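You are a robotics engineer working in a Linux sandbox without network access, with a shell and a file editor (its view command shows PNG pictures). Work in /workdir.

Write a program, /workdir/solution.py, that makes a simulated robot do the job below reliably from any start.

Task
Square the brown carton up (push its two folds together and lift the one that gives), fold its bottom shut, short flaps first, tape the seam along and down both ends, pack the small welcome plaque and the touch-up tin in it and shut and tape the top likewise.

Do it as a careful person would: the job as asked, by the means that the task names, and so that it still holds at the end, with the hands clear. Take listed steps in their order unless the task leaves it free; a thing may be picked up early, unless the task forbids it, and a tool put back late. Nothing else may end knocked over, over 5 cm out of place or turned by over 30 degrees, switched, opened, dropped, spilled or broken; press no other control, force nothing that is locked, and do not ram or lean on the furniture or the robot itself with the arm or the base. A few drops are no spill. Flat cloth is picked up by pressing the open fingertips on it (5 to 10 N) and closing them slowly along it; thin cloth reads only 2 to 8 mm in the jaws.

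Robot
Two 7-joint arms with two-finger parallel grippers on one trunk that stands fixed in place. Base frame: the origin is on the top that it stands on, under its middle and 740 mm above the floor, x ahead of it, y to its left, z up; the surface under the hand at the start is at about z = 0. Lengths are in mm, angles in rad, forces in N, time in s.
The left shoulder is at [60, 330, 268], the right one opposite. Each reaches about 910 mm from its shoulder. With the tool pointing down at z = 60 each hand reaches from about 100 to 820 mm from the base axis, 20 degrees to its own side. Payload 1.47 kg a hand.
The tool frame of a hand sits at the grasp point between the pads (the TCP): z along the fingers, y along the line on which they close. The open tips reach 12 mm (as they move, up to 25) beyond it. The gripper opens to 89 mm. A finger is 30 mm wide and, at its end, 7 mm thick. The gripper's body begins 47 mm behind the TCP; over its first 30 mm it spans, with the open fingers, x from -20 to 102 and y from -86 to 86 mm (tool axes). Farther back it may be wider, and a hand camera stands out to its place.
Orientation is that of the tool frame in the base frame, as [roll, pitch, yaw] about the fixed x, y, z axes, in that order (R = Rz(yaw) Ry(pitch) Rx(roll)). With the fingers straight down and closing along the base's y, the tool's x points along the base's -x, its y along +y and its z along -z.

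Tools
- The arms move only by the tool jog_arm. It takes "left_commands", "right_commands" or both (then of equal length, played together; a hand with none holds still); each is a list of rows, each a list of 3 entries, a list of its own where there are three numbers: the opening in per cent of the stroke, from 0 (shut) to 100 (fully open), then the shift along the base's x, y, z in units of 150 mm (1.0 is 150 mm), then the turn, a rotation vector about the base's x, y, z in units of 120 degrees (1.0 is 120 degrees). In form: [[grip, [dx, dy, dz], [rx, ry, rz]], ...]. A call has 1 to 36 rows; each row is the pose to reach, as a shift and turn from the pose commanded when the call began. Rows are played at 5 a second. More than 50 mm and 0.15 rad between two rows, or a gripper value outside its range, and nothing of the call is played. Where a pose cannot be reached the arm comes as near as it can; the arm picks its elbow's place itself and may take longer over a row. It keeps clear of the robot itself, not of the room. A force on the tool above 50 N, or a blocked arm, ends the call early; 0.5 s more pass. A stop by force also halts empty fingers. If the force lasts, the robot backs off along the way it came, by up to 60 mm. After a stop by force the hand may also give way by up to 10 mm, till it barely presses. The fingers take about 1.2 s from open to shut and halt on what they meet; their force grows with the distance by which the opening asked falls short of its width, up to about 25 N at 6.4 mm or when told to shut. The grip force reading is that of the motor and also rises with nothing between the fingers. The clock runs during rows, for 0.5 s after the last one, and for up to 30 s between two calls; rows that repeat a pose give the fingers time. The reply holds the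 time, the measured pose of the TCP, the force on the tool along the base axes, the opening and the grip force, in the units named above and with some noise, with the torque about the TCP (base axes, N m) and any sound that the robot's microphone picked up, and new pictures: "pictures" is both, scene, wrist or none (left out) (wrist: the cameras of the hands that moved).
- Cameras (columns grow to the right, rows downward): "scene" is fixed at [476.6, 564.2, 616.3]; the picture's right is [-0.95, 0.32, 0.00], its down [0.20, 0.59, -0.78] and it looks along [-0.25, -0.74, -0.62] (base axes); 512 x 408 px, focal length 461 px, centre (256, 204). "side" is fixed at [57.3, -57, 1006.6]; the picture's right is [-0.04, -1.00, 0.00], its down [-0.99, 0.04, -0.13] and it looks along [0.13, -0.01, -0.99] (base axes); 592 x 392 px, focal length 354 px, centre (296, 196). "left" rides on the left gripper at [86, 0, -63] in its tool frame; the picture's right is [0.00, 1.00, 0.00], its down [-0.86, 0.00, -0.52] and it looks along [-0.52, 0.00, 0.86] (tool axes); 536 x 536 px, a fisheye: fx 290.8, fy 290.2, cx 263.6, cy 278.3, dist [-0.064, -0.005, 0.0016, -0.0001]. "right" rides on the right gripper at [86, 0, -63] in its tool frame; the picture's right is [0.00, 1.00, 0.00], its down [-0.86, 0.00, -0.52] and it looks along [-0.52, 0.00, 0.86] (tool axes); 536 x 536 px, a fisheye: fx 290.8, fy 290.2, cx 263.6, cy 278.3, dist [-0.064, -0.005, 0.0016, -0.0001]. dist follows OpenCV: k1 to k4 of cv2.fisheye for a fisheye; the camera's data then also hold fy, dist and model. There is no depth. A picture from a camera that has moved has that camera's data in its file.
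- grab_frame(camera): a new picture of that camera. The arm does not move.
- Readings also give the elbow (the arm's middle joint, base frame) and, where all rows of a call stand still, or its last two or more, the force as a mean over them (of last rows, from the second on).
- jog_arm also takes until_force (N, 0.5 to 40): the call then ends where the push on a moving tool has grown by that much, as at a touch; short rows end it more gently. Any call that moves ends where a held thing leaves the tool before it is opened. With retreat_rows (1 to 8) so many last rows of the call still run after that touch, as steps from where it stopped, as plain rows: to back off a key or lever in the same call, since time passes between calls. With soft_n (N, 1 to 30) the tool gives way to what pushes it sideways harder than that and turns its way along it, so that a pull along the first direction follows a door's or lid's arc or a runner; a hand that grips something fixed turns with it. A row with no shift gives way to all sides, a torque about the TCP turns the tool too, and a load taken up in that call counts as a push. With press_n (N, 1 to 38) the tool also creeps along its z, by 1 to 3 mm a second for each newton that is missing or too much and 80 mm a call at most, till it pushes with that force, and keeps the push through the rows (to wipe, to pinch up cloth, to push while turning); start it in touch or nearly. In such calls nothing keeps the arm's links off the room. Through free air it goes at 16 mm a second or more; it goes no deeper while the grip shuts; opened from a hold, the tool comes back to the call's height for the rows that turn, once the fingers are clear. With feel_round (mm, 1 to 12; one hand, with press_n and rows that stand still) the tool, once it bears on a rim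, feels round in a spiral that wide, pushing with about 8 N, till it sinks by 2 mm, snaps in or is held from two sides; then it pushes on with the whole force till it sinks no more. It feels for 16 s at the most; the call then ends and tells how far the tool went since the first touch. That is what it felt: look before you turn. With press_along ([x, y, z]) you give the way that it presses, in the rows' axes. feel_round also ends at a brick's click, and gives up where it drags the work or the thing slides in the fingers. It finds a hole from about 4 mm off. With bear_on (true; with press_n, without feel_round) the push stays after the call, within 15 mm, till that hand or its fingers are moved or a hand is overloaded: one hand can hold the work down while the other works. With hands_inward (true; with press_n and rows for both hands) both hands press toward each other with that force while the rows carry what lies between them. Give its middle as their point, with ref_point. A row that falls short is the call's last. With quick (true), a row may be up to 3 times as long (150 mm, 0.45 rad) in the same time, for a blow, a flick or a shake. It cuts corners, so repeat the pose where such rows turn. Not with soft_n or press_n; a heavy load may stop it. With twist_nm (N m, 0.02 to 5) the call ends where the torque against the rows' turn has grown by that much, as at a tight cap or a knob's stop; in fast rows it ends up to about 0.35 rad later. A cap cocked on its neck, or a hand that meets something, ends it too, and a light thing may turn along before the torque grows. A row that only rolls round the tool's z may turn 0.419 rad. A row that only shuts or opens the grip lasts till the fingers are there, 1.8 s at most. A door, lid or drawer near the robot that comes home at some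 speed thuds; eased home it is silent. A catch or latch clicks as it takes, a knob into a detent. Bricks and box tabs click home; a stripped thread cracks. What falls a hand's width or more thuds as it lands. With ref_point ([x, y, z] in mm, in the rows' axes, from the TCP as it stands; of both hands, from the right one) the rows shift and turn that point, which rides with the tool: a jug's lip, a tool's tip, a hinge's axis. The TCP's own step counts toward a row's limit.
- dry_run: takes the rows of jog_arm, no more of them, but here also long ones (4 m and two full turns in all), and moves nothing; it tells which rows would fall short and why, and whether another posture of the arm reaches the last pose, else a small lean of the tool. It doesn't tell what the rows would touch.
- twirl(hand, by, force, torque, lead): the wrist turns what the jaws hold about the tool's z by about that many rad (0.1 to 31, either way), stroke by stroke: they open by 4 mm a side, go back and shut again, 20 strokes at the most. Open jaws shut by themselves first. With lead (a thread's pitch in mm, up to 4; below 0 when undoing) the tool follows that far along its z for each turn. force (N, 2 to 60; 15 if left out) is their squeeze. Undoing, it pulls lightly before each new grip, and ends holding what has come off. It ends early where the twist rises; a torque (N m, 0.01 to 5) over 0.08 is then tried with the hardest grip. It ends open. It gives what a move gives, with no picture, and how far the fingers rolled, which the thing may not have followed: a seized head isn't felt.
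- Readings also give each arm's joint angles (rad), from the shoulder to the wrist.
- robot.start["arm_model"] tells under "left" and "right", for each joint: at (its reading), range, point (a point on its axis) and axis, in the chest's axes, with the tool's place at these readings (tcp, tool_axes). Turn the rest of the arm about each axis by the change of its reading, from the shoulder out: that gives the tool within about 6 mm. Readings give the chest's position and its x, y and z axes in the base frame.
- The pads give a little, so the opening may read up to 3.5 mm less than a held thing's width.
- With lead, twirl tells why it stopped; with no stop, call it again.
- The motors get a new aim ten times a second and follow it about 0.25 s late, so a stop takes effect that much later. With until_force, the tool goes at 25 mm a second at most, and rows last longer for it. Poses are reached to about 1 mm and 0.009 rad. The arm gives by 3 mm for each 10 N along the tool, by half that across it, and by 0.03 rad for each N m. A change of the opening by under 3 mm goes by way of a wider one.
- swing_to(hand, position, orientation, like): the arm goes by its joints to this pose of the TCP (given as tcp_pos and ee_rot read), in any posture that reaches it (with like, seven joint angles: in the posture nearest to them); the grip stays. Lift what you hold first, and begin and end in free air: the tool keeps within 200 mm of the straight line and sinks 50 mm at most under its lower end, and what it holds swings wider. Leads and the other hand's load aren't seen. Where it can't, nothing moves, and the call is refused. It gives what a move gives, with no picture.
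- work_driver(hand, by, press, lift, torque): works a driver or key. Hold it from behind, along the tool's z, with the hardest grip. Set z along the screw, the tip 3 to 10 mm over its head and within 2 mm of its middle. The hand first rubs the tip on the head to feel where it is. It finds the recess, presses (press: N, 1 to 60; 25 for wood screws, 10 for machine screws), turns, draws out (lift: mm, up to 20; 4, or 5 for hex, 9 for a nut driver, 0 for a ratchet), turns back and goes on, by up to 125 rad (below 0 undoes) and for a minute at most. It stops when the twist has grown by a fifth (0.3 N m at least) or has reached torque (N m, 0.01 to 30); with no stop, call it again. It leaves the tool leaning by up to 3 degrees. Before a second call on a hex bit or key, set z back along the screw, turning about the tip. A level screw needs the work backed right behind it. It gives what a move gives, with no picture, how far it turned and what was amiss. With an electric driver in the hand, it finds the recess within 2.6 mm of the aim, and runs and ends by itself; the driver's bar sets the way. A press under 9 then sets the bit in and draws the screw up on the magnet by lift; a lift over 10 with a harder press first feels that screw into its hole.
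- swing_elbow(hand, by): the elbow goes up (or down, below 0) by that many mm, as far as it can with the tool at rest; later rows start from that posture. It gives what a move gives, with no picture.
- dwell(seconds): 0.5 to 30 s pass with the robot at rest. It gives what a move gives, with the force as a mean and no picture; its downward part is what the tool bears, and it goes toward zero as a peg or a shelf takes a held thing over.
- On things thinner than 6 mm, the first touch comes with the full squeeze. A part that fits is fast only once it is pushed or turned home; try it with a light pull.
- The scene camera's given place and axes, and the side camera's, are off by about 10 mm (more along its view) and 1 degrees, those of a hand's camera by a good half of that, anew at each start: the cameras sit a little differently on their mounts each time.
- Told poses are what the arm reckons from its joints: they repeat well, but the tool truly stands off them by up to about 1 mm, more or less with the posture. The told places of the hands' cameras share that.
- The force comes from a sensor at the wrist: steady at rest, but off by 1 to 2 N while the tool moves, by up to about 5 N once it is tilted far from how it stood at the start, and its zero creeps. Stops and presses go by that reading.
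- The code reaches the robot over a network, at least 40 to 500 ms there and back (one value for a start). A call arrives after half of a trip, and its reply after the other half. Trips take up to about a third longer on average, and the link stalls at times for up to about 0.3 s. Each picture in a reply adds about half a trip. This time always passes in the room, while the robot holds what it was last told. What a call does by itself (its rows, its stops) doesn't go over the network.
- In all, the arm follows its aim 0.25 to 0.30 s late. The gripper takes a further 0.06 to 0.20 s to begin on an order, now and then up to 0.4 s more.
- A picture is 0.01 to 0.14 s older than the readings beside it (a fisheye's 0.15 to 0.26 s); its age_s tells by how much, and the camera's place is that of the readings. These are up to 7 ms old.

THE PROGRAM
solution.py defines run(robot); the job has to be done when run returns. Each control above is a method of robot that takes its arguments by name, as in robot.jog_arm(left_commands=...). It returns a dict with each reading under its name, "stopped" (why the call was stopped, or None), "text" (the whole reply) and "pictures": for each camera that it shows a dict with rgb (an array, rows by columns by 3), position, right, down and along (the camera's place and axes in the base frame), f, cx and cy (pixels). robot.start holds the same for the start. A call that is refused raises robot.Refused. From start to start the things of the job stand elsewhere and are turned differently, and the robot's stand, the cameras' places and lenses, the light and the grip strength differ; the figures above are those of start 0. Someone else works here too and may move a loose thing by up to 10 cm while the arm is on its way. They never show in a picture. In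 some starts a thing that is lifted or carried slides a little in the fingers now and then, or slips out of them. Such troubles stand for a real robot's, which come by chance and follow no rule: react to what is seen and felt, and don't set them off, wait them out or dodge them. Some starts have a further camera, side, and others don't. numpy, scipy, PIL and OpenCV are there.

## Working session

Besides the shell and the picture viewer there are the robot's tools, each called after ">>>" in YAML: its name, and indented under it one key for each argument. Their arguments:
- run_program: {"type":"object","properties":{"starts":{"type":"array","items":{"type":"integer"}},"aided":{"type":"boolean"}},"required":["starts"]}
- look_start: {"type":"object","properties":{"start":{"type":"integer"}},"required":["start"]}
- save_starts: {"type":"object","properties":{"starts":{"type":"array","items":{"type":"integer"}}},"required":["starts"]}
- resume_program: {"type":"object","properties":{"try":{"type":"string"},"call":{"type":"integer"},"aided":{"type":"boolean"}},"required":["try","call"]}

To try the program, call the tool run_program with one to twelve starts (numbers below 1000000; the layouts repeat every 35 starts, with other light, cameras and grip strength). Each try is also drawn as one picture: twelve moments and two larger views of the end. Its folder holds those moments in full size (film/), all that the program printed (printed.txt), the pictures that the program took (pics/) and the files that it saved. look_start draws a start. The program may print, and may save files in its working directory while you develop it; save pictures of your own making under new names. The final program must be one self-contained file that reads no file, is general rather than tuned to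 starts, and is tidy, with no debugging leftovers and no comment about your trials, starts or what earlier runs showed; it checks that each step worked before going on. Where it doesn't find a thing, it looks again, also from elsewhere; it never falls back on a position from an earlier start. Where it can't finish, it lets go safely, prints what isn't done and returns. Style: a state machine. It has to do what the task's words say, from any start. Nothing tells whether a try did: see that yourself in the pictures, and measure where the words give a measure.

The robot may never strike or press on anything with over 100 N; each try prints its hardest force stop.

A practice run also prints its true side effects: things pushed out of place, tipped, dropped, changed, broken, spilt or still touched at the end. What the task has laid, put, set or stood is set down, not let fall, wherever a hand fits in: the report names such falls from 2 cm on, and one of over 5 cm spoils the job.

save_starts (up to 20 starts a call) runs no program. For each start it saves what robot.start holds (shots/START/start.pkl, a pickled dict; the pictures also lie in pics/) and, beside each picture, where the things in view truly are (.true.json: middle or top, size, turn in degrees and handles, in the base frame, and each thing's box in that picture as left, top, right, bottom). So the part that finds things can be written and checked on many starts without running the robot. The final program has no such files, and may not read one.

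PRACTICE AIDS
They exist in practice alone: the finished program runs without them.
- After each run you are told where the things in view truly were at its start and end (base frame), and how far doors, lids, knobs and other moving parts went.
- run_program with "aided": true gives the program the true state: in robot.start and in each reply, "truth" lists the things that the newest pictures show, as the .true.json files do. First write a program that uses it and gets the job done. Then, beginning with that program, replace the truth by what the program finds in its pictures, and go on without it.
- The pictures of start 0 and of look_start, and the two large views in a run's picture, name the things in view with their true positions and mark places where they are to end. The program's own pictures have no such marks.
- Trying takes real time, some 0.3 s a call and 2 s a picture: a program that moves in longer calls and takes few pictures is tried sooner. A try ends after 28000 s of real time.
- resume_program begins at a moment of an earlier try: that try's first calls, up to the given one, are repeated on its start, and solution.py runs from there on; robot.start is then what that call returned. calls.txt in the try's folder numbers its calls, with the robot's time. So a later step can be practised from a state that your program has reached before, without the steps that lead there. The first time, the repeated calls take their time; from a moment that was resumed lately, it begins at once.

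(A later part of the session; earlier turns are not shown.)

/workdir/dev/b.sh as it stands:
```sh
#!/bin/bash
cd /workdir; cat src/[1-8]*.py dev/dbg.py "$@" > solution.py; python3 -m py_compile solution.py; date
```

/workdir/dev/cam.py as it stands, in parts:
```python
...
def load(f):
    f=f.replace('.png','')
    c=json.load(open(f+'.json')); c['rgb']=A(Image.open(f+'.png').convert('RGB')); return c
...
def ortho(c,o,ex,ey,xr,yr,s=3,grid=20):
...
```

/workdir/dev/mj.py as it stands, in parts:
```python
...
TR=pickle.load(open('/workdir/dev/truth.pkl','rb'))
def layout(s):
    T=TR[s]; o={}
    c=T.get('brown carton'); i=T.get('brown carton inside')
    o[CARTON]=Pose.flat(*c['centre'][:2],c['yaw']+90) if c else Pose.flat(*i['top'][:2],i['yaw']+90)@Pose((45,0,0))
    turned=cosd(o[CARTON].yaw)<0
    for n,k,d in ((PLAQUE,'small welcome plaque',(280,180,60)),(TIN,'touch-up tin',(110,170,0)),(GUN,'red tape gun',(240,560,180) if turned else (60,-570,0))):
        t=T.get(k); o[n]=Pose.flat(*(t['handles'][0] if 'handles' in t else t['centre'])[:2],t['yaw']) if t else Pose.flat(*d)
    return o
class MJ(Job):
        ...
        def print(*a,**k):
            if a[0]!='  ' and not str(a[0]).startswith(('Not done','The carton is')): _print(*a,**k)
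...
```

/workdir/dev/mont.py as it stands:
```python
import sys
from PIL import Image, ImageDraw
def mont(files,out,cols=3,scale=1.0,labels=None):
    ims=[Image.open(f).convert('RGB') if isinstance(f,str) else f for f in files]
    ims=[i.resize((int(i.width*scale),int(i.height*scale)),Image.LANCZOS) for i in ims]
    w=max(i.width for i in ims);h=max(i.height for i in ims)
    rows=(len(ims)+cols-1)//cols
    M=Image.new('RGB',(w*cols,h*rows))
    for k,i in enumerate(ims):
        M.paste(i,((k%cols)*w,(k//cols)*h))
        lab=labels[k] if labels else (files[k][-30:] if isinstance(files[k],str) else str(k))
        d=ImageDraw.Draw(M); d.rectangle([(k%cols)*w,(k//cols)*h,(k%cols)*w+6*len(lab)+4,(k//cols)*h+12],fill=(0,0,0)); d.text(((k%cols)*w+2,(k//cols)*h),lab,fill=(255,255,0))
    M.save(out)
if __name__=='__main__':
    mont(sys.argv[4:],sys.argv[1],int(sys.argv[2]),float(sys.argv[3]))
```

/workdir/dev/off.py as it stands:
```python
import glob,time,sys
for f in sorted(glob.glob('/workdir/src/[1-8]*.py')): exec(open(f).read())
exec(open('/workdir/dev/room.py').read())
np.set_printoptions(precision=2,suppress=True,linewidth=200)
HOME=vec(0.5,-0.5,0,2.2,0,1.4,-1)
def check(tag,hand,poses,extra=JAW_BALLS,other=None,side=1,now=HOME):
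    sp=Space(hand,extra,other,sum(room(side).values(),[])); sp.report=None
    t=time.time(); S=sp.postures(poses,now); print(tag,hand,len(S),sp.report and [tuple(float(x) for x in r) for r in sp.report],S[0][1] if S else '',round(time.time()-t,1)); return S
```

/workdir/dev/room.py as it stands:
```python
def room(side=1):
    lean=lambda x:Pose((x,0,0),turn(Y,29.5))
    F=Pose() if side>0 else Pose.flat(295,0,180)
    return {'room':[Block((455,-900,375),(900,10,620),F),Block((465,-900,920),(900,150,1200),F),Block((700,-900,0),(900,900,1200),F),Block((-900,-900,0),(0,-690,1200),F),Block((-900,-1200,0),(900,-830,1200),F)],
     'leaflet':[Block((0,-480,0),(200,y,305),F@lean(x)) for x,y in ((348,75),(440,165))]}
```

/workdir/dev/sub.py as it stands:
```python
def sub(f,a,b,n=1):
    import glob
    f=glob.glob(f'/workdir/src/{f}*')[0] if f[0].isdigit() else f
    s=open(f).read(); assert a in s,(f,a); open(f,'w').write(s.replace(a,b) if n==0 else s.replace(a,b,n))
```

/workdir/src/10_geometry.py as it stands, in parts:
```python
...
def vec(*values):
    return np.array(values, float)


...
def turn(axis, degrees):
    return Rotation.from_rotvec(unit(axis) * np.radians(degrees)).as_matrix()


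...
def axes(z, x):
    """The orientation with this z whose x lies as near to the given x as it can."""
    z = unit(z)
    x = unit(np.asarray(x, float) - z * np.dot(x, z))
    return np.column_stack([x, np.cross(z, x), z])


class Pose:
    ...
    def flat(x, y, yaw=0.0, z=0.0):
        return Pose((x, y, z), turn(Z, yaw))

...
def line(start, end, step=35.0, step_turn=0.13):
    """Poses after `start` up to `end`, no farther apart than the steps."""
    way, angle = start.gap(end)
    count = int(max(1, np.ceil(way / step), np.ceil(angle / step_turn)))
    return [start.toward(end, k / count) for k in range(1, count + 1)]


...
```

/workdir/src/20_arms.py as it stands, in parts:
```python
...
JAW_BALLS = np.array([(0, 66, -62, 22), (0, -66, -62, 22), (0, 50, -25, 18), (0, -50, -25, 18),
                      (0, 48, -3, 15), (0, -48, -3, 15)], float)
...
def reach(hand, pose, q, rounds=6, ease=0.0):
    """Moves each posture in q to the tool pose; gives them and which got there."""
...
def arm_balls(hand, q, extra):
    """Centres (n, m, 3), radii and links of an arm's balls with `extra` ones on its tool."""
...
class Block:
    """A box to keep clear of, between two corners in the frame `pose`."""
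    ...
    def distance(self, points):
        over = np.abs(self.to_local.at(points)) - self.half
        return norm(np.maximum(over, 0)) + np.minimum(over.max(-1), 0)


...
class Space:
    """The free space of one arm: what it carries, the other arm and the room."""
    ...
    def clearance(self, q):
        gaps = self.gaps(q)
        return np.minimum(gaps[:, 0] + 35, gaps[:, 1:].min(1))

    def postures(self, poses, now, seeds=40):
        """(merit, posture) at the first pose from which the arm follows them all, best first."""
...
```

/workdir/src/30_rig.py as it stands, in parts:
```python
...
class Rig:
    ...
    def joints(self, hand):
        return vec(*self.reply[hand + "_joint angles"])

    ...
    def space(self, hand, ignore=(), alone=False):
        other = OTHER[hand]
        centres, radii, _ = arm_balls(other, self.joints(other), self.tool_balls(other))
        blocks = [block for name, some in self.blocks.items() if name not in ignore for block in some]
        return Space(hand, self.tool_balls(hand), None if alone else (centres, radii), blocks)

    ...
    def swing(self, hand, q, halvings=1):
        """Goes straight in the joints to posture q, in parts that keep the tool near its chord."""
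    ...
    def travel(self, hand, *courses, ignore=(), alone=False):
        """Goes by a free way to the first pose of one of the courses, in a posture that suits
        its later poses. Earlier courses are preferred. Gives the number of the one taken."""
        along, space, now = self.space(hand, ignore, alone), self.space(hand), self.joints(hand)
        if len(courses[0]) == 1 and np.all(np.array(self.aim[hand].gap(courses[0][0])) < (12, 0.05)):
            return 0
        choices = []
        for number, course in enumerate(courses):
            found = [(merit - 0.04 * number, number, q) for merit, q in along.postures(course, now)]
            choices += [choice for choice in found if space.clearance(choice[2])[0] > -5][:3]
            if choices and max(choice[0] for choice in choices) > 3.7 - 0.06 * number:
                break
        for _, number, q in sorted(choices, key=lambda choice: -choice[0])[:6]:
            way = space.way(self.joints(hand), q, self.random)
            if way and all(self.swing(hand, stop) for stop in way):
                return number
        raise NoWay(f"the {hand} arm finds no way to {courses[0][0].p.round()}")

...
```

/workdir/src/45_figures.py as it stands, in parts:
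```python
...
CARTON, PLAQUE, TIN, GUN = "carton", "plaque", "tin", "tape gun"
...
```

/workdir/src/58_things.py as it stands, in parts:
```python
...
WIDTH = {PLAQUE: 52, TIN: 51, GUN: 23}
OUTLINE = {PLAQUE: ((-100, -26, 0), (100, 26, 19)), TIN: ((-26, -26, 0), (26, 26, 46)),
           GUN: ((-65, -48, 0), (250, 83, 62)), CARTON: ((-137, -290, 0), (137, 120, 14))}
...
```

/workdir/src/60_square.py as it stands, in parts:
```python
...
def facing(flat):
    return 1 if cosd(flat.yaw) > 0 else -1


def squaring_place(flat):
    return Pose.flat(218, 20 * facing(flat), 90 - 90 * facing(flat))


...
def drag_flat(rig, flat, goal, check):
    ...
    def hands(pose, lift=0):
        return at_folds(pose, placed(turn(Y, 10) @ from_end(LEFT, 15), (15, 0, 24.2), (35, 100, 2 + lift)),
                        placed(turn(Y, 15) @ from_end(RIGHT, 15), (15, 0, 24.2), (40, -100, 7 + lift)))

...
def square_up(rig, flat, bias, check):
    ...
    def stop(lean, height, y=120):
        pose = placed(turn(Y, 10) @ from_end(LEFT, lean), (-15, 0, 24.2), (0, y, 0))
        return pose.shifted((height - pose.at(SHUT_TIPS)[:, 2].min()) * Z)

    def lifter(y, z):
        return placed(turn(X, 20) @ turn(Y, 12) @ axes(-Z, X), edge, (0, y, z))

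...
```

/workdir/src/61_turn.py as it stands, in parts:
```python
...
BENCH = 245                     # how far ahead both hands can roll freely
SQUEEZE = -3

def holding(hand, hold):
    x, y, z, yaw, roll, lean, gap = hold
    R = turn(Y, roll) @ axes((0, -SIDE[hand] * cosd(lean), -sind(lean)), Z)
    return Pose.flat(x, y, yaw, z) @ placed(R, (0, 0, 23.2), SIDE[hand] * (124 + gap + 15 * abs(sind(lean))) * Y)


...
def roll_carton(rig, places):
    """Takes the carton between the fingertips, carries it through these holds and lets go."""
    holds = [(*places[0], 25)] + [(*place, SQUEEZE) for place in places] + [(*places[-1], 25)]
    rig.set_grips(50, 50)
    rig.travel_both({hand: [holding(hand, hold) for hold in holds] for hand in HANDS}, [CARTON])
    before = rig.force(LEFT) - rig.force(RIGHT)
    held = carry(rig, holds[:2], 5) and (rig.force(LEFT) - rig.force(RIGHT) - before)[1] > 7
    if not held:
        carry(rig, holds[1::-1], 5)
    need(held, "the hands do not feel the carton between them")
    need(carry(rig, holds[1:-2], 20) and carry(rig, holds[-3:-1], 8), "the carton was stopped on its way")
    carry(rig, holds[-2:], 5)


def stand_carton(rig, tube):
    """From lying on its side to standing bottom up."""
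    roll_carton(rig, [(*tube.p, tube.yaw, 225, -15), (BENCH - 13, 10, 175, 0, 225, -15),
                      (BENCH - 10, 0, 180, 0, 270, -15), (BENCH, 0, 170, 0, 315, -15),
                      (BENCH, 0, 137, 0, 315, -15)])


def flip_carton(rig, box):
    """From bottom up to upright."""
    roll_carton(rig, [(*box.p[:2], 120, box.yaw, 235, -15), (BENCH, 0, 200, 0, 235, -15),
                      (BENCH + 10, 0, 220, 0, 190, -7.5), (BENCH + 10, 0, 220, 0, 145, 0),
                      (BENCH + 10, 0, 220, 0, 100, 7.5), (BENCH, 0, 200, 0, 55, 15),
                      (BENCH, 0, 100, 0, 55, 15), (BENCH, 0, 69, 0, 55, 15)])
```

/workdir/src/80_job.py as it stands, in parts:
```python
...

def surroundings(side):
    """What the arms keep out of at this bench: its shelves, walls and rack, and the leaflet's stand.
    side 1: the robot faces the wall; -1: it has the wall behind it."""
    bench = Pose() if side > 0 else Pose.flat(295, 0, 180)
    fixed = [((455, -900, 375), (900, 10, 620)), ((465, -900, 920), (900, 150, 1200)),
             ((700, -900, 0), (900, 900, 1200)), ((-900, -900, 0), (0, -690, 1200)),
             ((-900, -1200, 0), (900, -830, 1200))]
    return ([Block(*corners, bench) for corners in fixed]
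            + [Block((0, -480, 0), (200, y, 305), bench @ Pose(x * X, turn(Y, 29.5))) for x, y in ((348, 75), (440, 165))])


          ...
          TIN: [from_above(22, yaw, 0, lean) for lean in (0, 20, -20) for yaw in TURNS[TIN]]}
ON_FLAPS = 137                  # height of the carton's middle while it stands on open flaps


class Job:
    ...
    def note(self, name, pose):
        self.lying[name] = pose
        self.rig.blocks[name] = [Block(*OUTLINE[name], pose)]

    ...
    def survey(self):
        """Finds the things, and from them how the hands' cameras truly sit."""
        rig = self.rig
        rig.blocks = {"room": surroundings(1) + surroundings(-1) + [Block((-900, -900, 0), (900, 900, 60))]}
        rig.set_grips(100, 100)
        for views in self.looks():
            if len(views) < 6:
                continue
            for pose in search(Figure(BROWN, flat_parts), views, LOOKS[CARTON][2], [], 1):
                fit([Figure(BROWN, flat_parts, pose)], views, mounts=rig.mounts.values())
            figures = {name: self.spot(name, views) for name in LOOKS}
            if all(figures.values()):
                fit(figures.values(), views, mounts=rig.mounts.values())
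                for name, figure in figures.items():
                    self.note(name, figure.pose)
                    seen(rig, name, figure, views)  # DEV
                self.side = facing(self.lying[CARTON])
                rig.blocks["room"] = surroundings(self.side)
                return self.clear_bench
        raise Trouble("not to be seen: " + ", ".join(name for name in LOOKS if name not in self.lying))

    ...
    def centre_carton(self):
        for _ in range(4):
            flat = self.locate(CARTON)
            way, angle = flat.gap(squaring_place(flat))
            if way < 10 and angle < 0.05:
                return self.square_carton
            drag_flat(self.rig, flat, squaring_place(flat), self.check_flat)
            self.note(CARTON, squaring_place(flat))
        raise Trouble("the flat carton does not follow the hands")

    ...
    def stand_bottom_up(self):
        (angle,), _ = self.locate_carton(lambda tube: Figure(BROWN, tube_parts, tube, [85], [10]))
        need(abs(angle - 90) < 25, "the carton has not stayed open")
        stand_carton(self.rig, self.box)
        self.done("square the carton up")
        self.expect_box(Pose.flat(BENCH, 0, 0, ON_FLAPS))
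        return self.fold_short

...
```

```bash
cd /workdir && export OMP_NUM_THREADS=1 OPENBLAS_NUM_THREADS=1; python3 - <<'E'
exec(open('dev/sub.py').read())
sub('60','Pose.flat(218, 20 * facing(flat)','Pose.flat(212, 22 * facing(flat)')
sub('60','(-15, 0, 24.2), (0, y, 0))','(-15, 0, 24.2), (26, y, 0))')
sub('60','turn(Y, 12) @ axes(-Z, X), edge, (0, y, z))','turn(Y, 14) @ axes(-Z, X), edge, (30, y, z))')
sub('80','if way < 10 and angle < 0.05','if way < 7 and angle < 0.035')
sub('61','''    roll_carton(rig, [(*tube.p, tube.yaw, 225, -15), (BENCH - 13, 10, 175, 0, 225, -15),''','''    roll_carton(rig, [(*tube.p, tube.yaw, 225, -15), (BENCH - 13, 0, 175, 0, 225, -15),''')
E
cat > /tmp/t.py <<'E'
exec(open('/workdir/dev/off.py').read())
for rolls in ((225,270,315),(315,270,225),(45,90,135),(135,90,45)):
 for lean in (-15,0,15):
  for off in (0,25):
   o=[]
   for x,y in ((212,-15),(212,0),(212,15)):
    a,b,c=rolls; H=[(x+off,y,89,0,a,lean,25),(x+off,y,89,0,a,lean,-3),(232,0,175,0,a,lean,-3),(235,0,180,0,b,lean,-3),(245,0,170,0,c,lean,-3),(245,0,137,0,c,lean,-3),(245,0,137,0,c,lean,25)]
    sp=Space(RIGHT,JAW_BALLS*vec(1,.65,1,1),None,surroundings(1)); sp.report=[(0,0)]; S=sp.postures([holding(RIGHT,h) for h in H],HOME,60)
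    o.append(tuple(float(v) for v in sp.report[0][:2]))
   print(rolls,lean,off,o)
E
python3 /tmp/t.py
```

```text
(225, 270, 315) -15 0 [(0.28, 25.0), (0.27, 31.0), (0.25, 39.0)]
(225, 270, 315) -15 25 [(0.21, 45.0), (0.21, 45.0), (0.21, 45.0)]
(225, 270, 315) 0 0 [(0.17, 18.0), (0.18, 24.0), (0.16, 15.0)]
(225, 270, 315) 0 25 [(0.16, 26.0), (0.18, 29.0), (0.16, 24.0)]
(225, 270, 315) 15 0 [(0.15, -48.0), (0.15, -48.0), (0.15, -48.0)]
(225, 270, 315) 15 25 [(0.15, -48.0), (0.15, -48.0), (0.15, -48.0)]
(315, 270, 225) -15 0 [(0.3, 25.0), (0.3, 30.0), (0.3, 30.0)]
(315, 270, 225) -15 25 [(0.26, 28.0), (0.26, 28.0), (0.26, 28.0)]
(315, 270, 225) 0 0 [(0.16, 18.0), (0.16, 22.0), (0.16, 14.0)]
(315, 270, 225) 0 25 [(0.16, 26.0), (0.16, 25.0), (0.16, 23.0)]
(315, 270, 225) 15 0 [(0.11, -7.0), (0.0, 5.0), (0.06, -7.0)]
(315, 270, 225) 15 25 [(0.12, -5.0), (0.01, 12.0), (0.09, 8.0)]
(45, 90, 135) -15 0 [(0.14, -48.0), (0.14, -51.0), (0.14, -53.0)]
(45, 90, 135) -15 25 [(0.14, -48.0), (0.14, -49.0), (0.14, -52.0)]
(45, 90, 135) 0 0 [(0.12, 11.0), (0.12, 9.0), (0.11, 7.0)]
(45, 90, 135) 0 25 [(0.12, 11.0), (0.12, 11.0), (0.12, 11.0)]
(45, 90, 135) 15 0 [(0.21, 28.0), (0.21, 28.0), (0.2, 28.0)]
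(45, 90, 135) 15 25 [(0.21, 28.0), (0.21, 28.0), (0.22, 28.0)]
(135, 90, 45) -15 0 [(-1.0, -37.0), (-1.0, -37.0), (-1.0, -49.0)]
(135, 90, 45) -15 25 [(-1.0, -37.0), (-1.0, -37.0), (-1.0, -64.0)]
(135, 90, 45) 0 0 [(0.15, 24.0), (0.15, 21.0), (0.15, 15.0)]
(135, 90, 45) 0 25 [(0.16, 24.0), (0.18, 30.0), (0.16, 23.0)]
(135, 90, 45) 15 0 [(0.29, 23.0), (0.29, 23.0), (0.29, 23.0)]
(135, 90, 45) 15 25 [(0.29, 12.0), (0.29, 12.0), (0.29, 12.0)]
```

```bash
cd /workdir && export OMP_NUM_THREADS=1 OPENBLAS_NUM_THREADS=1; python3 - <<'E'
exec(open('dev/sub.py').read())
sub('61','holds = [(*places[0], 25)]','holds = [(*places[0], 42)]')
s=open('src/61_turn.py').read(); a=s.index('def stand_carton'); b=s.index('def flip_carton')
open('src/61_turn.py','w').write(s[:a]+'''def stand_carton(rig, tube, side):
    """From lying on its side to standing bottom up; side 1: the bottom is the near end."""
    first, last = 270 - 45 * side, 270 + 45 * side
    roll_carton(rig, [(*tube.p, tube.yaw, first, -15), (BENCH - 13, 0, 175, 0, first, -15),
                      (BENCH - 10, 0, 180, 0, 270, -15), (BENCH, 0, 170, 0, last, -15),
                      (BENCH, 0, ON_FLAPS, 0, last, -15)])


'''+s[b:])
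sub('80','''ON_FLAPS = 137                  # height of the carton's middle while it stands on open flaps\n''','')
sub('61','''SQUEEZE = -3''','''ON_FLAPS = 137                  # height of the carton's middle while it stands on open flaps\nSQUEEZE = -3''')
sub('80','stand_carton(self.rig, self.box)','stand_carton(self.rig, self.box, self.side)')
E
(python3 dev/mj.py 3 0 1 2 3 4 5 6 7 8 9 10 11 12 13 14 15 17 > /tmp/m1.txt 2>&1 &  python3 dev/mj.py 3 18 19 20 21 22 23 24 25 26 28 29 30 31 32 33 34 > /tmp/m2.txt 2>&1; wait); cat /tmp/m1.txt /tmp/m2.txt | grep -v 'ended in inspect_tape top' | cut -c1-150
```

```text
stand_bottom_up (bottom): the right arm finds no way to [ 217. -197.   93.]
start 0 ended in stand_bottom_up bottom calls 76 cpu 5
stand_bottom_up (bottom): the right arm finds no way to [ 214. -195.   93.]
start 8 ended in stand_bottom_up bottom calls 75 cpu 5
stand_bottom_up (bottom): the right arm finds no way to [ 213. -193.   93.]
start 9 ended in stand_bottom_up bottom calls 75 cpu 5
centre_carton (bottom): the right arm finds no way to [ 179. -206.  113.]
start 10 ended in centre_carton bottom calls 43 cpu 4
stand_bottom_up (bottom): the right arm finds no way to [ 214. -194.   93.]
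start 13 ended in stand_bottom_up bottom calls 75 cpu 6
stand_bottom_up (bottom): the right arm finds no way to [ 211. -192.   93.]
start 14 ended in stand_bottom_up bottom calls 75 cpu 5
tack (bottom): the right arm finds no way to [ 132. -638.  131.]
start 15 ended in tack bottom calls 136 cpu 11
stand_bottom_up (bottom): the right arm finds no way to [ 215. -192.   93.]
start 20 ended in stand_bottom_up bottom calls 79 cpu 5
tack (bottom): the right arm finds no way to [ 104. -605.  131.]
start 23 ended in tack bottom calls 138 cpu 7
stand_bottom_up (bottom): the right arm finds no way to [ 211. -195.   93.]
start 25 ended in stand_bottom_up bottom calls 77 cpu 5
```

```bash
cd /workdir && export OMP_NUM_THREADS=1 OPENBLAS_NUM_THREADS=1; sed -i 's/print(.   no posture.,s.hand,s.report)/print("   no posture",s.hand,s.report and [tuple(map(float,r)) for r in s.report])/' dev/mock.py; for s in 0 10 15 23; do python3 dev/mj.py 3 $s -v 2>&1 | awk '/no posture/{b=""} {b=b"\n"$0} END{print b}' | cut -c1-150; done; python3 - <<'E'
__name__='x'; import sys; exec(open('/workdir/dev/mj.py').read())
print([(s,*layout(s)[GUN].p[:2].astype(int).tolist(),round(layout(s)[GUN].yaw)) for s in range(35) if 'red tape gun' in TR[s]])
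E
```

```text
   no posture right [(0.21, -2.0, 0.12), (0.2, -2.0, 0.12)]
      0 [ 217. -197.   93.] (0.34, 23.0) alone (0.34, 23.0)
      1 [ 218. -152.   93.] (0.28, 44.0) alone (0.28, 44.0)
      2 [ 236. -147.  179.] (0.2, 53.0) alone (0.2, 53.0)
      3 [ 241. -147.  180.] (0.41, 51.0) alone (0.41, 51.0)
      4 [ 249. -147.  166.] (0.45, 41.0) alone (0.45, 41.0)
      5 [ 249. -147.  133.] (0.48, 23.0) alone (0.48, 23.0)
      6 [ 249. -175.  133.] (0.51, -2.0) alone (0.51, -2.0)
stand_bottom_up (bottom): the right arm finds no way to [ 217. -197.   93.]
start 0 ended in stand_bottom_up bottom calls 76 cpu 5

   no posture right [(0.16, -2.0, 0.14), (0.15, -2.0, 0.14)]
      0 [ 179. -206.  113.] (0.32, -2.0) alone (0.32, -2.0)
      1 [ 179. -206.   33.] (0.28, -2.0) alone (0.28, -2.0)
      2 [259. -70.  33.] (0.44, 44.0) alone (0.44, 44.0)
centre_carton (bottom): the right arm finds no way to [ 179. -206.  113.]
start 10 ended in centre_carton bottom calls 43 cpu 4

   no posture right [(0.56, -30.0, 0.08), (0.56, -30.0, 0.08)]
      0 [ 132. -638.  131.] (0.57, -30.0) alone (0.57, -30.0)
      1 [ 132. -638.   31.] (0.47, -30.0) alone (0.47, -30.0)
tack (bottom): the right arm finds no way to [ 132. -638.  131.]
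start 15 ended in tack bottom calls 136 cpu 7

   no posture right [(0.55, -14.0, 0.08), (0.56, -14.0, 0.08)]
      0 [ 104. -605.  131.] (0.56, -14.0) alone (0.56, -14.0)
      1 [ 104. -605.   31.] (0.55, -14.0) alone (0.55, -14.0)
tack (bottom): the right arm finds no way to [ 104. -605.  131.]
start 23 ended in tack bottom calls 138 cpu 7
[(0, 77, -603, 17), (4, 89, -587, 0), (5, 74, -599, 0), (8, 28, -532, 3), (9, 88, -564, 12), (12, 74, -599, 0), (13, 108, -587, 21), (14, 56, -499, -2), (15, 97, -645, 12), (20, 66, -582, 15), (21, 95, -505, -29), (23, 70, -616, 17), (25, 98, -596, 22), (30, 95, -611, 2), (34, 74, -599, 0)]
```

```bash
cd /workdir && python3 - <<'E'
import pickle,sys; sys.path.insert(0,'dev')
from mont import *; from cam import *
ims=[];lab=[]
for s in (1,8,10,26,30):
    V=pickle.load(open(f'runs/046_start{s}/views.pkl','rb'))
    c=dict(V[3][1]); c['rgb']=(255*(np.asarray(c['rgb'])/255)**.7).astype(np.uint8)
    ims.append(ortho(c,(0,0,0),(1,0,0),(0,1,0),(-500,400),(-1200,-200),.42,100)); lab.append(str(s))
for s in (15,23,0,20,25):
    ims.append(Image.open(f'shots/{s}/pics/000_scene.png').resize((378,301))); lab.append(str(s))
mont(ims,'/tmp/a.png',5,1,lab)
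E
```

```text
(no output)
```

View /tmp/a.png

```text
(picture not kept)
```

```bash
cd /workdir && export OMP_NUM_THREADS=1 OPENBLAS_NUM_THREADS=1; python3 - <<'E'
exec(open('dev/sub.py').read())
sub('60','(40, -100, 7 + lift)','(40, -65, 7 + lift)')
sub('80','def surroundings(side):','def surroundings(side, width=690):')
sub('80','side 1: the robot faces the wall; -1: it has the wall behind it."""','side 1: the robot faces the wall; -1: it has the wall behind it. width: how far off the rack is."""')
sub('80','(0, -690, 1200)','(0, -width, 1200)')
sub('80','surroundings(self.side)','surroundings(self.side, max(690, abs(self.lying[GUN].p[1]) + 135))')
s=open('src/30_rig.py').read(); a=s.index('        choices = []\n'); b=s.index('        raise NoWay')
open('src/30_rig.py','w').write(s[:a]+'''        for seeds in (48, 200):
            choices = []
            for number, course in enumerate(courses):
                found = [(merit - 0.04 * number, number, q) for merit, q in along.postures(course, now, seeds)]
                choices += [choice for choice in found if space.clearance(choice[2])[0] > -5][:3]
                if choices and max(choice[0] for choice in choices) > 3.7 - 0.06 * number:
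                    break
            for _, number, q in sorted(choices, key=lambda choice: -choice[0])[:6]:
                way = space.way(self.joints(hand), q, self.random)
                if way and all(self.swing(hand, stop) for stop in way):
                    return number
'''+s[b:])
sub('30','for seeds in (48, 200):','for seeds in (40 + 60 // len(courses), 240):')
E
(timeout 250 python3 dev/mj.py 3 0 8 9 10 13 > /tmp/m1.txt 2>&1 &  timeout 250 python3 dev/mj.py 3 14 15 20 23 25 > /tmp/m2.txt 2>&1; wait); cat /tmp/m1.txt /tmp/m2.txt | cut -c1-150; dev/b.sh dev/full.py
```

```text
stand_bottom_up (bottom): the right arm finds no way to [ 223. -195.   93.]
start 0 ended in stand_bottom_up bottom calls 97 cpu 17
stand_bottom_up (bottom): the right arm finds no way to [ 219. -191.   93.]
start 8 ended in stand_bottom_up bottom calls 90 cpu 12
stand_bottom_up (bottom): the right arm finds no way to [ 216. -196.   93.]
start 9 ended in stand_bottom_up bottom calls 84 cpu 11
start 10 ended in inspect_tape top calls 386 cpu 33
stand_bottom_up (bottom): the right arm finds no way to [ 216. -194.   93.]
start 13 ended in stand_bottom_up bottom calls 90 cpu 11
stand_bottom_up (bottom): the right arm finds no way to [ 218. -190.   93.]
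start 14 ended in stand_bottom_up bottom calls 90 cpu 12
start 15 ended in inspect_tape top calls 390 cpu 36
stand_bottom_up (bottom): the right arm finds no way to [ 219. -193.   93.]
start 20 ended in stand_bottom_up bottom calls 97 cpu 9
start 23 ended in inspect_tape top calls 389 cpu 30
stand_bottom_up (bottom): the right arm finds no way to [ 214. -199.   93.]
start 25 ended in stand_bottom_up bottom calls 92 cpu 9
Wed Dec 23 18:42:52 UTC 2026
```

```bash
cd /workdir && export OMP_NUM_THREADS=1 OPENBLAS_NUM_THREADS=1; cat > /tmp/t.py <<'E'
__name__='x'; import sys; exec(open('/workdir/dev/mj.py').read()); LOUD=False
for s in (0,8,14,13):
  G=layout(s)[GUN]
  for last,lean,gap in ((315,-15,25),(315,-8,25),(315,0,25),(315,-15,12)):
    B=[Block(*OUTLINE[GUN],G),Block((75,-27,0),(183,81,58),G)]
    H=[(215,-5,89,0,225,-15,42),(215,-5,89,0,225,-15,-3),(232,0,175,0,225,-15,-3),(235,0,180,0,270,-15,-3),(245,0,170,0,last,lean,-3),(245,0,137,0,last,lean,-3),(245,0,137,0,last,lean,gap)]
    sp=Space(RIGHT,JAW_BALLS*vec(1,.65,1,1),None,surroundings(1)); S=sp.postures([holding(RIGHT,h) for h in H],HOME,80); q=S[0][1]; o=[]
    for a,b in zip(H[:1]+H,H):
        for p in line(holding(RIGHT,a),holding(RIGHT,b),20,.1): q=reach(RIGHT,p,q)[0][0]
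        c,r,l=arm_balls(RIGHT,q,JAW_BALLS); o.append([round((b.distance(c)-r).min()) for b in B]+[round((c[0,:,2]-r)[l>1].min())])
    print(s,lean,gap,tuple(map(float,sp.report[0])),o[0],o[1],o[-2],o[-1])
E
timeout 280 python3 /tmp/t.py
```

```text
0 -15 25 (0.27, 26.0, 0.14) [35, 51, 25] [55, 74, 25] [23, 67, 43] [-2, 47, 43]
0 -8 25 (0.27, 26.0, 0.14) [35, 51, 25] [55, 74, 25] [33, 60, 60] [15, 40, 60]
0 0 25 (0.2, 26.0, 0.15) [35, 51, 25] [55, 74, 25] [57, 68, 68] [41, 51, 68]
0 -15 12 (0.27, 26.0, 0.14) [35, 51, 25] [55, 74, 25] [23, 67, 43] [9, 55, 43]
8 -15 25 (0.27, 26.0, 0.14) [33, 56, 25] [44, 67, 25] [14, 63, 43] [-6, 52, 43]
8 -8 25 (0.27, 26.0, 0.14) [33, 56, 25] [44, 67, 25] [20, 52, 60] [6, 42, 60]
8 0 25 (0.2, 26.0, 0.15) [33, 56, 25] [44, 67, 25] [43, 56, 68] [33, 46, 68]
8 -15 12 (0.27, 26.0, 0.14) [33, 56, 25] [44, 67, 25] [14, 63, 43] [2, 56, 43]
14 -15 25 (0.27, 26.0, 0.14) [30, 36, 25] [38, 46, 25] [-1, 26, 43] [-18, 17, 43]
14 -8 25 (0.27, 26.0, 0.14) [30, 36, 25] [38, 46, 25] [13, 24, 60] [4, 16, 60]
14 0 25 (0.2, 26.0, 0.15) [30, 36, 25] [38, 46, 25] [36, 41, 68] [31, 35, 68]
14 -15 12 (0.27, 26.0, 0.14) [30, 36, 25] [38, 46, 25] [-1, 26, 43] [-12, 20, 43]
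13 -15 25 (0.27, 26.0, 0.14) [33, 39, 25] [43, 53, 25] [-1, 34, 43] [-17, 17, 43]
13 -8 25 (0.27, 26.0, 0.14) [33, 39, 25] [43, 53, 25] [18, 33, 60] [6, 17, 60]
13 0 25 (0.2, 26.0, 0.15) [33, 39, 25] [43, 53, 25] [45, 50, 68] [34, 39, 68]
13 -15 12 (0.27, 26.0, 0.14) [33, 39, 25] [43, 53, 25] [-1, 34, 43] [-11, 24, 43]
```

```bash
cd /workdir && export OMP_NUM_THREADS=1 OPENBLAS_NUM_THREADS=1; python3 - <<'E'
exec(open('dev/sub.py').read())
s=open('src/58_things.py').read(); a=s.index('OUTLINE = '); b=s.index('HULL = ')
open('src/58_things.py','w').write(s[:a]+'''OUTLINE = {PLAQUE: [((-100, -26, 0), (100, 26, 19))], TIN: [((-26, -26, 0), (26, 26, 46))],
           GUN: [((-65, -13, 0), (75, 13, 46)), ((73, -29, 0), (185, 83, 60)), ((185, -48, 0), (250, 30, 58))],
           CARTON: [((-137, -290, 0), (137, 120, 14))]}
'''+s[b:])
sub('80','[Block(*OUTLINE[name], pose)]','[Block(*corners, pose) for corners in OUTLINE[name]]')
E
(timeout 250 python3 dev/mj.py 3 0 8 9 13 > /tmp/m1.txt 2>&1 &  timeout 250 python3 dev/mj.py 3 14 20 21 25 > /tmp/m2.txt 2>&1; wait); cat /tmp/m1.txt /tmp/m2.txt | cut -c1-150; dev/b.sh dev/full.py
```

```text
start 0 ended in inspect_tape top calls 402 cpu 33
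start 8 ended in inspect_tape top calls 418 cpu 40
start 9 ended in inspect_tape top calls 389 cpu 37
start 13 ended in inspect_tape top calls 407 cpu 35
start 14 ended in inspect_tape top calls 411 cpu 31
start 20 ended in inspect_tape top calls 411 cpu 37
start 21 ended in inspect_tape top calls 412 cpu 39
start 25 ended in inspect_tape top calls 390 cpu 31
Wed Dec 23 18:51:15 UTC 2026
```

>>> run_program:
  starts: [1,8,26,30]
  aided: true

```text
start 1: the program ran to its end; ended at 888 s after 436 calls; force stops 3, the hardest at 50 N; side effects: none; picture: runs/048_start1/film.png
truly, at the start (base frame, mm): brown carton middle [138.0, -58.0, 2.0], turned -94.0 degrees; small welcome plaque middle [292.0, 177.0, 10.0], turned -61.0 degrees; brown carton inside top [93.0, -55.0, 89.0], turned -94.0 degrees; touch-up tin middle [110.0, 174.0, 23.0], turned 164.0 degrees; carton leaflet middle [557.0, -153.0, 133.0], turned -93.0 degrees; brown carton front top flap middle [231.0, -64.0, 2.0], turned to 0.0 degrees (shut 90.0, open 0.0); brown carton left top flap middle [230.0, -28.0, 9.0], turned to 0.0 degrees (shut 90.0, open 0.0); brown carton back top flap middle [220.0, -233.0, 12.0], turned to 0.0 degrees (shut 90.0, open 0.0); brown carton left wall middle [140.0, -23.0, 9.0], turned to 2.0 degrees (shut 90.0, open 0.0); brown carton back wall middle [127.0, -227.0, 12.0], turned to 178.0 degrees (shut 90.0, open 0.0)
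truly, at the end (base frame, mm): brown carton middle [392.0, 41.0, 53.0], turned -59.0 degrees; small welcome plaque middle [267.0, -26.0, 17.0], turned 123.0 degrees; brown carton inside top [318.0, -3.0, 8.0], turned -59.0 degrees; touch-up tin middle [326.0, -9.0, 27.0], turned -67.0 degrees; brown carton back top flap middle [243.0, -50.0, 146.0], turned to -1.5 degrees (shut 90.0, open 0.0); brown carton left top flap middle [276.0, 66.0, 115.0], turned to 68.8 degrees (shut 90.0, open 0.0); brown carton front top flap middle [396.0, 44.0, 146.0], turned to -5.5 degrees (shut 90.0, open 0.0); brown carton right top flap middle [360.0, -73.0, 114.0], turned to 69.6 degrees (shut 90.0, open 0.0); brown carton left wall middle [255.0, 100.0, 53.0], turned to 89.8 degrees (shut 90.0, open 0.0); brown carton back wall middle [244.0, -49.0, 52.0], turned to 90.2 degrees (shut 90.0, open 0.0); brown carton right wall middle [381.0, -108.0, 53.0], turned to 89.8 degrees (shut 90.0, open 0.0); brown carton left bottom flap middle [277.0, 64.0, 6.0], turned to 89.8 degrees (shut 90.0, open 0.0); brown carton right bottom flap middle [359.0, -71.0, 6.0], turned to 89.8 degrees (shut 90.0, open 0.0); brown carton back bottom flap middle [281.0, -27.0, 2.0], turned to 89.9 degrees (shut 90.0, open 0.0); carton leaflet middle [557.0, -153.0, 133.0], turned -93.0 degrees; brown carton front bottom flap middle [355.0, 19.0, 2.0], turned to 90.1 degrees (shut 90.0, open 0.0)
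truly, parts that move: brown carton front top flap turns from 90 (shut) to 0 (open) degrees: 0 at the start, -7.2 to 2.4 on the way, -5.5 at the end; brown carton left top flap turns from 90 (shut) to 0 (open) degrees: 0 at the start, 0 to 133.8 on the way, 68.8 at the end; brown carton back top flap turns from 90 (shut) to 0 (open) degrees: 0 at the start, -3.2 to 1.9 on the way, -1.5 at the end; brown carton left wall turns from 90 (shut) to 0 (open) degrees: 2 at the start, 2 to 108.9 on the way, 89.8 at the end; brown carton back wall turns from 90 (shut) to 0 (open) degrees: 178 at the start, 71.1 to 178 on the way, 90.2 at the end; brown carton left bottom flap turns from 90 (shut) to 0 (open) degrees: 0 at the start, 0 to 146.3 on the way, 89.8 at the end; brown carton front bottom flap turns from 90 (shut) to 0 (open) degrees: 0 at the start, -1.5 to 90.3 on the way, 90.1 at the end; brown carton back bottom flap turns from 90 (shut) to 0 (open) degrees: 0 at the start, -1.5 to 90.3 on the way, 89.9 at the end
clear_bench (bottom): the tin is not in the hand
centre_carton (bottom): the right arm was stopped on its way
inspect_tape (bottom): the left arm was stopped on its way
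fold_short (top): the right arm was stopped on its way
fold_long (top): the right arm was stopped on its way
fold_long (top): the left arm finds no way to [304. 192. 167.]
fold_long (top): the left arm finds no way to [304. 192. 167.]
fold_long (top): the left arm finds no way to [304. 192. 167.]
Not done: fold the top shut, tape the top

start 8: the program ran to its end; ended at 1065 s after 499 calls; force stops 0; side effects: none; picture: runs/048_start8/film.png
truly, at the start (base frame, mm): brown carton middle [191.0, -122.0, 2.0], turned -85.0 degrees; small welcome plaque middle [333.0, 85.0, 10.0], turned 171.0 degrees; brown carton inside top [147.0, -126.0, 89.0], turned -85.0 degrees; touch-up tin middle [143.0, 122.0, 23.0], turned 54.0 degrees; carton leaflet middle [526.0, -237.0, 133.0], turned -81.0 degrees; brown carton back top flap middle [299.0, -284.0, 12.0], turned to 0.0 degrees (shut 90.0, open 0.0); brown carton back wall middle [206.0, -292.0, 12.0], turned to 178.0 degrees (shut 90.0, open 0.0); brown carton front top flap middle [285.0, -114.0, 2.0], turned to 0.0 degrees (shut 90.0, open 0.0); brown carton left top flap middle [278.0, -80.0, 9.0], turned to 0.0 degrees (shut 90.0, open 0.0); brown carton left wall middle [188.0, -87.0, 9.0], turned to 2.0 degrees (shut 90.0, open 0.0); brown carton back bottom flap middle [112.0, -300.0, 12.0], turned to 0.0 degrees (shut 90.0, open 0.0); brown carton front bottom flap middle [98.0, -130.0, 2.0], turned to 0.0 degrees (shut 90.0, open 0.0); red tape gun middle [120.0, -511.0, 29.0], turned 3.0 degrees; brown carton left bottom flap middle [98.0, -95.0, 9.0], turned to 0.0 degrees (shut 90.0, open 0.0)
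truly, at the end (base frame, mm): brown carton middle [334.0, 1.0, 52.0], turned -91.0 degrees; small welcome plaque middle [193.0, -7.0, 17.0], turned 93.0 degrees; brown carton inside top [247.0, 2.0, 8.0], turned -91.0 degrees; touch-up tin middle [252.0, -7.0, 27.0], turned 143.0 degrees; brown carton right top flap middle [245.0, -81.0, 119.0], turned to 63.4 degrees (shut 90.0, open 0.0); brown carton left top flap middle [248.0, 85.0, 118.0], turned to 64.2 degrees (shut 90.0, open 0.0); brown carton back top flap middle [160.0, 3.0, 146.0], turned to 0.6 degrees (shut 90.0, open 0.0); brown carton front top flap middle [333.0, 1.0, 146.0], turned to 1.2 degrees (shut 90.0, open 0.0); brown carton left wall middle [248.0, 124.0, 52.0], turned to 89.8 degrees (shut 90.0, open 0.0); brown carton right wall middle [245.0, -120.0, 52.0], turned to 89.8 degrees (shut 90.0, open 0.0); brown carton back wall middle [160.0, 3.0, 52.0], turned to 90.2 degrees (shut 90.0, open 0.0); brown carton left bottom flap middle [248.0, 81.0, 6.0], turned to 89.8 degrees (shut 90.0, open 0.0); brown carton right bottom flap middle [245.0, -77.0, 6.0], turned to 89.8 degrees (shut 90.0, open 0.0); brown carton back bottom flap middle [203.0, 2.0, 2.0], turned to 90.0 degrees (shut 90.0, open 0.0); brown carton front bottom flap middle [290.0, 1.0, 2.0], turned to 90.1 degrees (shut 90.0, open 0.0); carton leaflet middle [526.0, -237.0, 133.0], turned -81.0 degrees
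truly, parts that move: brown carton back top flap turns from 90 (shut) to 0 (open) degrees: 0 at the start, 0 to 1.4 on the way, 0.6 at the end; brown carton back wall turns from 90 (shut) to 0 (open) degrees: 178 at the start, 71.5 to 178 on the way, 90.2 at the end; brown carton front top flap turns from 90 (shut) to 0 (open) degrees: 0 at the start, 0 to 2.5 on the way, 1.2 at the end; brown carton left top flap turns from 90 (shut) to 0 (open) degrees: 0 at the start, 0 to 118.1 on the way, 64.2 at the end; brown carton left wall turns from 90 (shut) to 0 (open) degrees: 2 at the start, 2 to 108.5 on the way, 89.8 at the end; brown carton back bottom flap turns from 90 (shut) to 0 (open) degrees: 0 at the start, -0.2 to 90.3 on the way, 90 at the end; brown carton front bottom flap turns from 90 (shut) to 0 (open) degrees: 0 at the start, 0 to 90.3 on the way, 90.1 at the end; brown carton left bottom flap turns from 90 (shut) to 0 (open) degrees: 0 at the start, 0 to 157.7 on the way, 89.8 at the end
stand_bottom_up (bottom): the right arm was stopped on its way
fold_short (top): a short flap met something
fold_short (top): a short flap met something
fold_short (top): a short flap met something
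fold_short (top): a short flap met something
Not done: fold the top shut, tape the top

start 26: the program ran to its end; ended at 801 s after 428 calls; force stops 1, the hardest at 62 N; side effects: tape gun on the floor; picture: runs/048_start26/film.png
truly, at the start (base frame, mm): brown carton middle [162.0, -36.0, 2.0], turned -107.0 degrees; small welcome plaque middle [323.0, 339.0, 10.0], turned 109.0 degrees; brown carton inside top [119.0, -23.0, 89.0], turned -107.0 degrees; touch-up tin middle [169.0, 210.0, 23.0], turned 101.0 degrees; carton leaflet middle [552.0, -96.0, 133.0], turned -73.0 degrees; brown carton left top flap middle [258.0, -29.0, 9.0], turned to 0.0 degrees (shut 90.0, open 0.0); brown carton front top flap middle [251.0, -63.0, 2.0], turned to 0.0 degrees (shut 90.0, open 0.0); brown carton left wall middle [172.0, -2.0, 9.0], turned to 2.0 degrees (shut 90.0, open 0.0); brown carton back top flap middle [201.0, -226.0, 12.0], turned to 0.0 degrees (shut 90.0, open 0.0); brown carton left bottom flap middle [86.0, 24.0, 9.0], turned to 0.0 degrees (shut 90.0, open 0.0); brown carton front bottom flap middle [72.0, -8.0, 2.0], turned to 0.0 degrees (shut 90.0, open 0.0); brown carton back wall middle [112.0, -198.0, 12.0], turned to 178.0 degrees (shut 90.0, open 0.0)
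truly, at the end (base frame, mm): brown carton middle [120.0, -22.0, 137.0], turned -91.0 degrees; small welcome plaque middle [562.0, 256.0, 10.0], turned 0.0 degrees; brown carton inside top [207.0, -24.0, 181.0], turned -91.0 degrees; touch-up tin middle [410.0, 274.0, 23.0], turned -170.0 degrees; brown carton right wall middle [204.0, -146.0, 137.0], turned to 89.8 degrees (shut 90.0, open 0.0); brown carton right bottom flap middle [205.0, -103.0, 185.0], turned to 87.5 degrees (shut 90.0, open 0.0); brown carton left wall middle [210.0, 97.0, 137.0], turned to 89.8 degrees (shut 90.0, open 0.0); brown carton left bottom flap middle [209.0, 54.0, 185.0], turned to 87.5 degrees (shut 90.0, open 0.0); brown carton back bottom flap middle [260.0, -26.0, 214.0], turned to 51.9 degrees (shut 90.0, open 0.0); brown carton right top flap middle [204.0, -146.0, 47.0], turned to 0.1 degrees (shut 90.0, open 0.0); brown carton back wall middle [294.0, -27.0, 137.0], turned to 90.2 degrees (shut 90.0, open 0.0); brown carton left top flap middle [210.0, 97.0, 47.0], turned to -0.0 degrees (shut 90.0, open 0.0); brown carton front bottom flap middle [154.0, -23.0, 214.0], turned to 52.0 degrees (shut 90.0, open 0.0); carton leaflet middle [552.0, -96.0, 133.0], turned -73.0 degrees
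truly, parts that move: brown carton left top flap turns from 90 (shut) to 0 (open) degrees: 0 at the start, 0 to 0 on the way, -0 at the end; brown carton front top flap turns from 90 (shut) to 0 (open) degrees: 0 at the start, 0 to 2.4 on the way, 0.7 at the end; brown carton left wall turns from 90 (shut) to 0 (open) degrees: 2 at the start, 2 to 108.9 on the way, 89.8 at the end; brown carton back top flap turns from 90 (shut) to 0 (open) degrees: 0 at the start, -0.2 to 1.1 on the way, 1 at the end; brown carton left bottom flap turns from 90 (shut) to 0 (open) degrees: 0 at the start, 0 to 147.1 on the way, 87.5 at the end; brown carton front bottom flap turns from 90 (shut) to 0 (open) degrees: 0 at the start, -1.5 to 90.3 on the way, 52 at the end; brown carton back wall turns from 90 (shut) to 0 (open) degrees: 178 at the start, 71.1 to 178 on the way, 90.2 at the end; brown carton back bottom flap turns from 90 (shut) to 0 (open) degrees: 0 at the start, -1.5 to 90.3 on the way, 51.9 at the end
clear_bench (bottom): the plaque is not in the hand
centre_carton (bottom): the flat carton does not follow the hands
tack (bottom): the right arm was stopped on its way
tack (bottom): the tape gun is not to be seen
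tack (bottom): the tape gun is not to be seen
tack (bottom): the tape gun is not to be seen
Not done: tape the bottom, pack the plaque, pack the tin, fold the top shut, tape the top

start 30: the program ran to its end; ended at 890 s after 460 calls; force stops 0; side effects: none; picture: runs/048_start30/film.png
truly, at the start (base frame, mm): brown carton middle [210.0, -229.0, 2.0], turned -88.0 degrees; small welcome plaque middle [252.0, 171.0, 10.0], turned -17.0 degrees; brown carton inside top [165.0, -230.0, 89.0], turned -88.0 degrees; touch-up tin middle [85.0, 82.0, 23.0], turned 21.0 degrees; carton leaflet middle [535.0, -193.0, 133.0], turned -90.0 degrees; brown carton left top flap middle [299.0, -191.0, 9.0], turned to 0.0 degrees (shut 90.0, open 0.0); brown carton back top flap middle [308.0, -396.0, 12.0], turned to 0.0 degrees (shut 90.0, open 0.0); brown carton front top flap middle [304.0, -226.0, 2.0], turned to 0.0 degrees (shut 90.0, open 0.0); red tape gun middle [188.0, -590.0, 29.0], turned 2.0 degrees; brown carton back wall middle [215.0, -399.0, 12.0], turned to 178.0 degrees (shut 90.0, open 0.0); brown carton left wall middle [209.0, -194.0, 9.0], turned to 2.0 degrees (shut 90.0, open 0.0); brown carton back bottom flap middle [121.0, -401.0, 12.0], turned to 0.0 degrees (shut 90.0, open 0.0); brown carton left bottom flap middle [119.0, -196.0, 9.0], turned to 0.0 degrees (shut 90.0, open 0.0)
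truly, at the end (base frame, mm): brown carton middle [333.0, -1.0, 52.0], turned -90.0 degrees; small welcome plaque middle [191.0, 5.0, 17.0], turned 89.0 degrees; brown carton inside top [246.0, -1.0, 8.0], turned -90.0 degrees; touch-up tin middle [250.0, -11.0, 27.0], turned 111.0 degrees; brown carton left top flap middle [246.0, 82.0, 119.0], turned to 62.5 degrees (shut 90.0, open 0.0); brown carton right top flap middle [246.0, -85.0, 119.0], turned to 63.2 degrees (shut 90.0, open 0.0); brown carton front top flap middle [332.0, -1.0, 146.0], turned to 1.0 degrees (shut 90.0, open 0.0); brown carton back top flap middle [159.0, -2.0, 146.0], turned to 0.2 degrees (shut 90.0, open 0.0); brown carton right wall middle [246.0, -123.0, 52.0], turned to 89.8 degrees (shut 90.0, open 0.0); brown carton left wall middle [245.0, 120.0, 52.0], turned to 89.8 degrees (shut 90.0, open 0.0); brown carton back wall middle [159.0, -2.0, 52.0], turned to 90.2 degrees (shut 90.0, open 0.0); brown carton right bottom flap middle [246.0, -80.0, 5.0], turned to 89.7 degrees (shut 90.0, open 0.0); brown carton left bottom flap middle [246.0, 77.0, 5.0], turned to 89.7 degrees (shut 90.0, open 0.0); brown carton front bottom flap middle [290.0, -1.0, 2.0], turned to 90.0 degrees (shut 90.0, open 0.0); brown carton back bottom flap middle [202.0, -2.0, 2.0], turned to 90.0 degrees (shut 90.0, open 0.0); carton leaflet middle [535.0, -193.0, 133.0], turned -90.0 degrees
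truly, parts that move: brown carton left top flap turns from 90 (shut) to 0 (open) degrees: 0 at the start, -0.1 to 110.2 on the way, 62.5 at the end; brown carton back top flap turns from 90 (shut) to 0 (open) degrees: 0 at the start, -0.4 to 1.8 on the way, 0.2 at the end; brown carton front top flap turns from 90 (shut) to 0 (open) degrees: 0 at the start, 0 to 2.3 on the way, 1 at the end; brown carton back wall turns from 90 (shut) to 0 (open) degrees: 178 at the start, 71 to 178 on the way, 90.2 at the end; brown carton left wall turns from 90 (shut) to 0 (open) degrees: 2 at the start, 2 to 109 on the way, 89.8 at the end; brown carton back bottom flap turns from 90 (shut) to 0 (open) degrees: 0 at the start, -1.5 to 90.3 on the way, 90 at the end; brown carton left bottom flap turns from 90 (shut) to 0 (open) degrees: 0 at the start, 0 to 147 on the way, 89.7 at the end; brown carton front bottom flap turns from 90 (shut) to 0 (open) degrees: 0 at the start, -1.5 to 90.3 on the way, 90 at the end
fold_short (top): a short flap met something
fold_short (top): a short flap met something
fold_short (top): a short flap met something
fold_short (top): a short flap met something
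Not done: fold the top shut, tape the top
```

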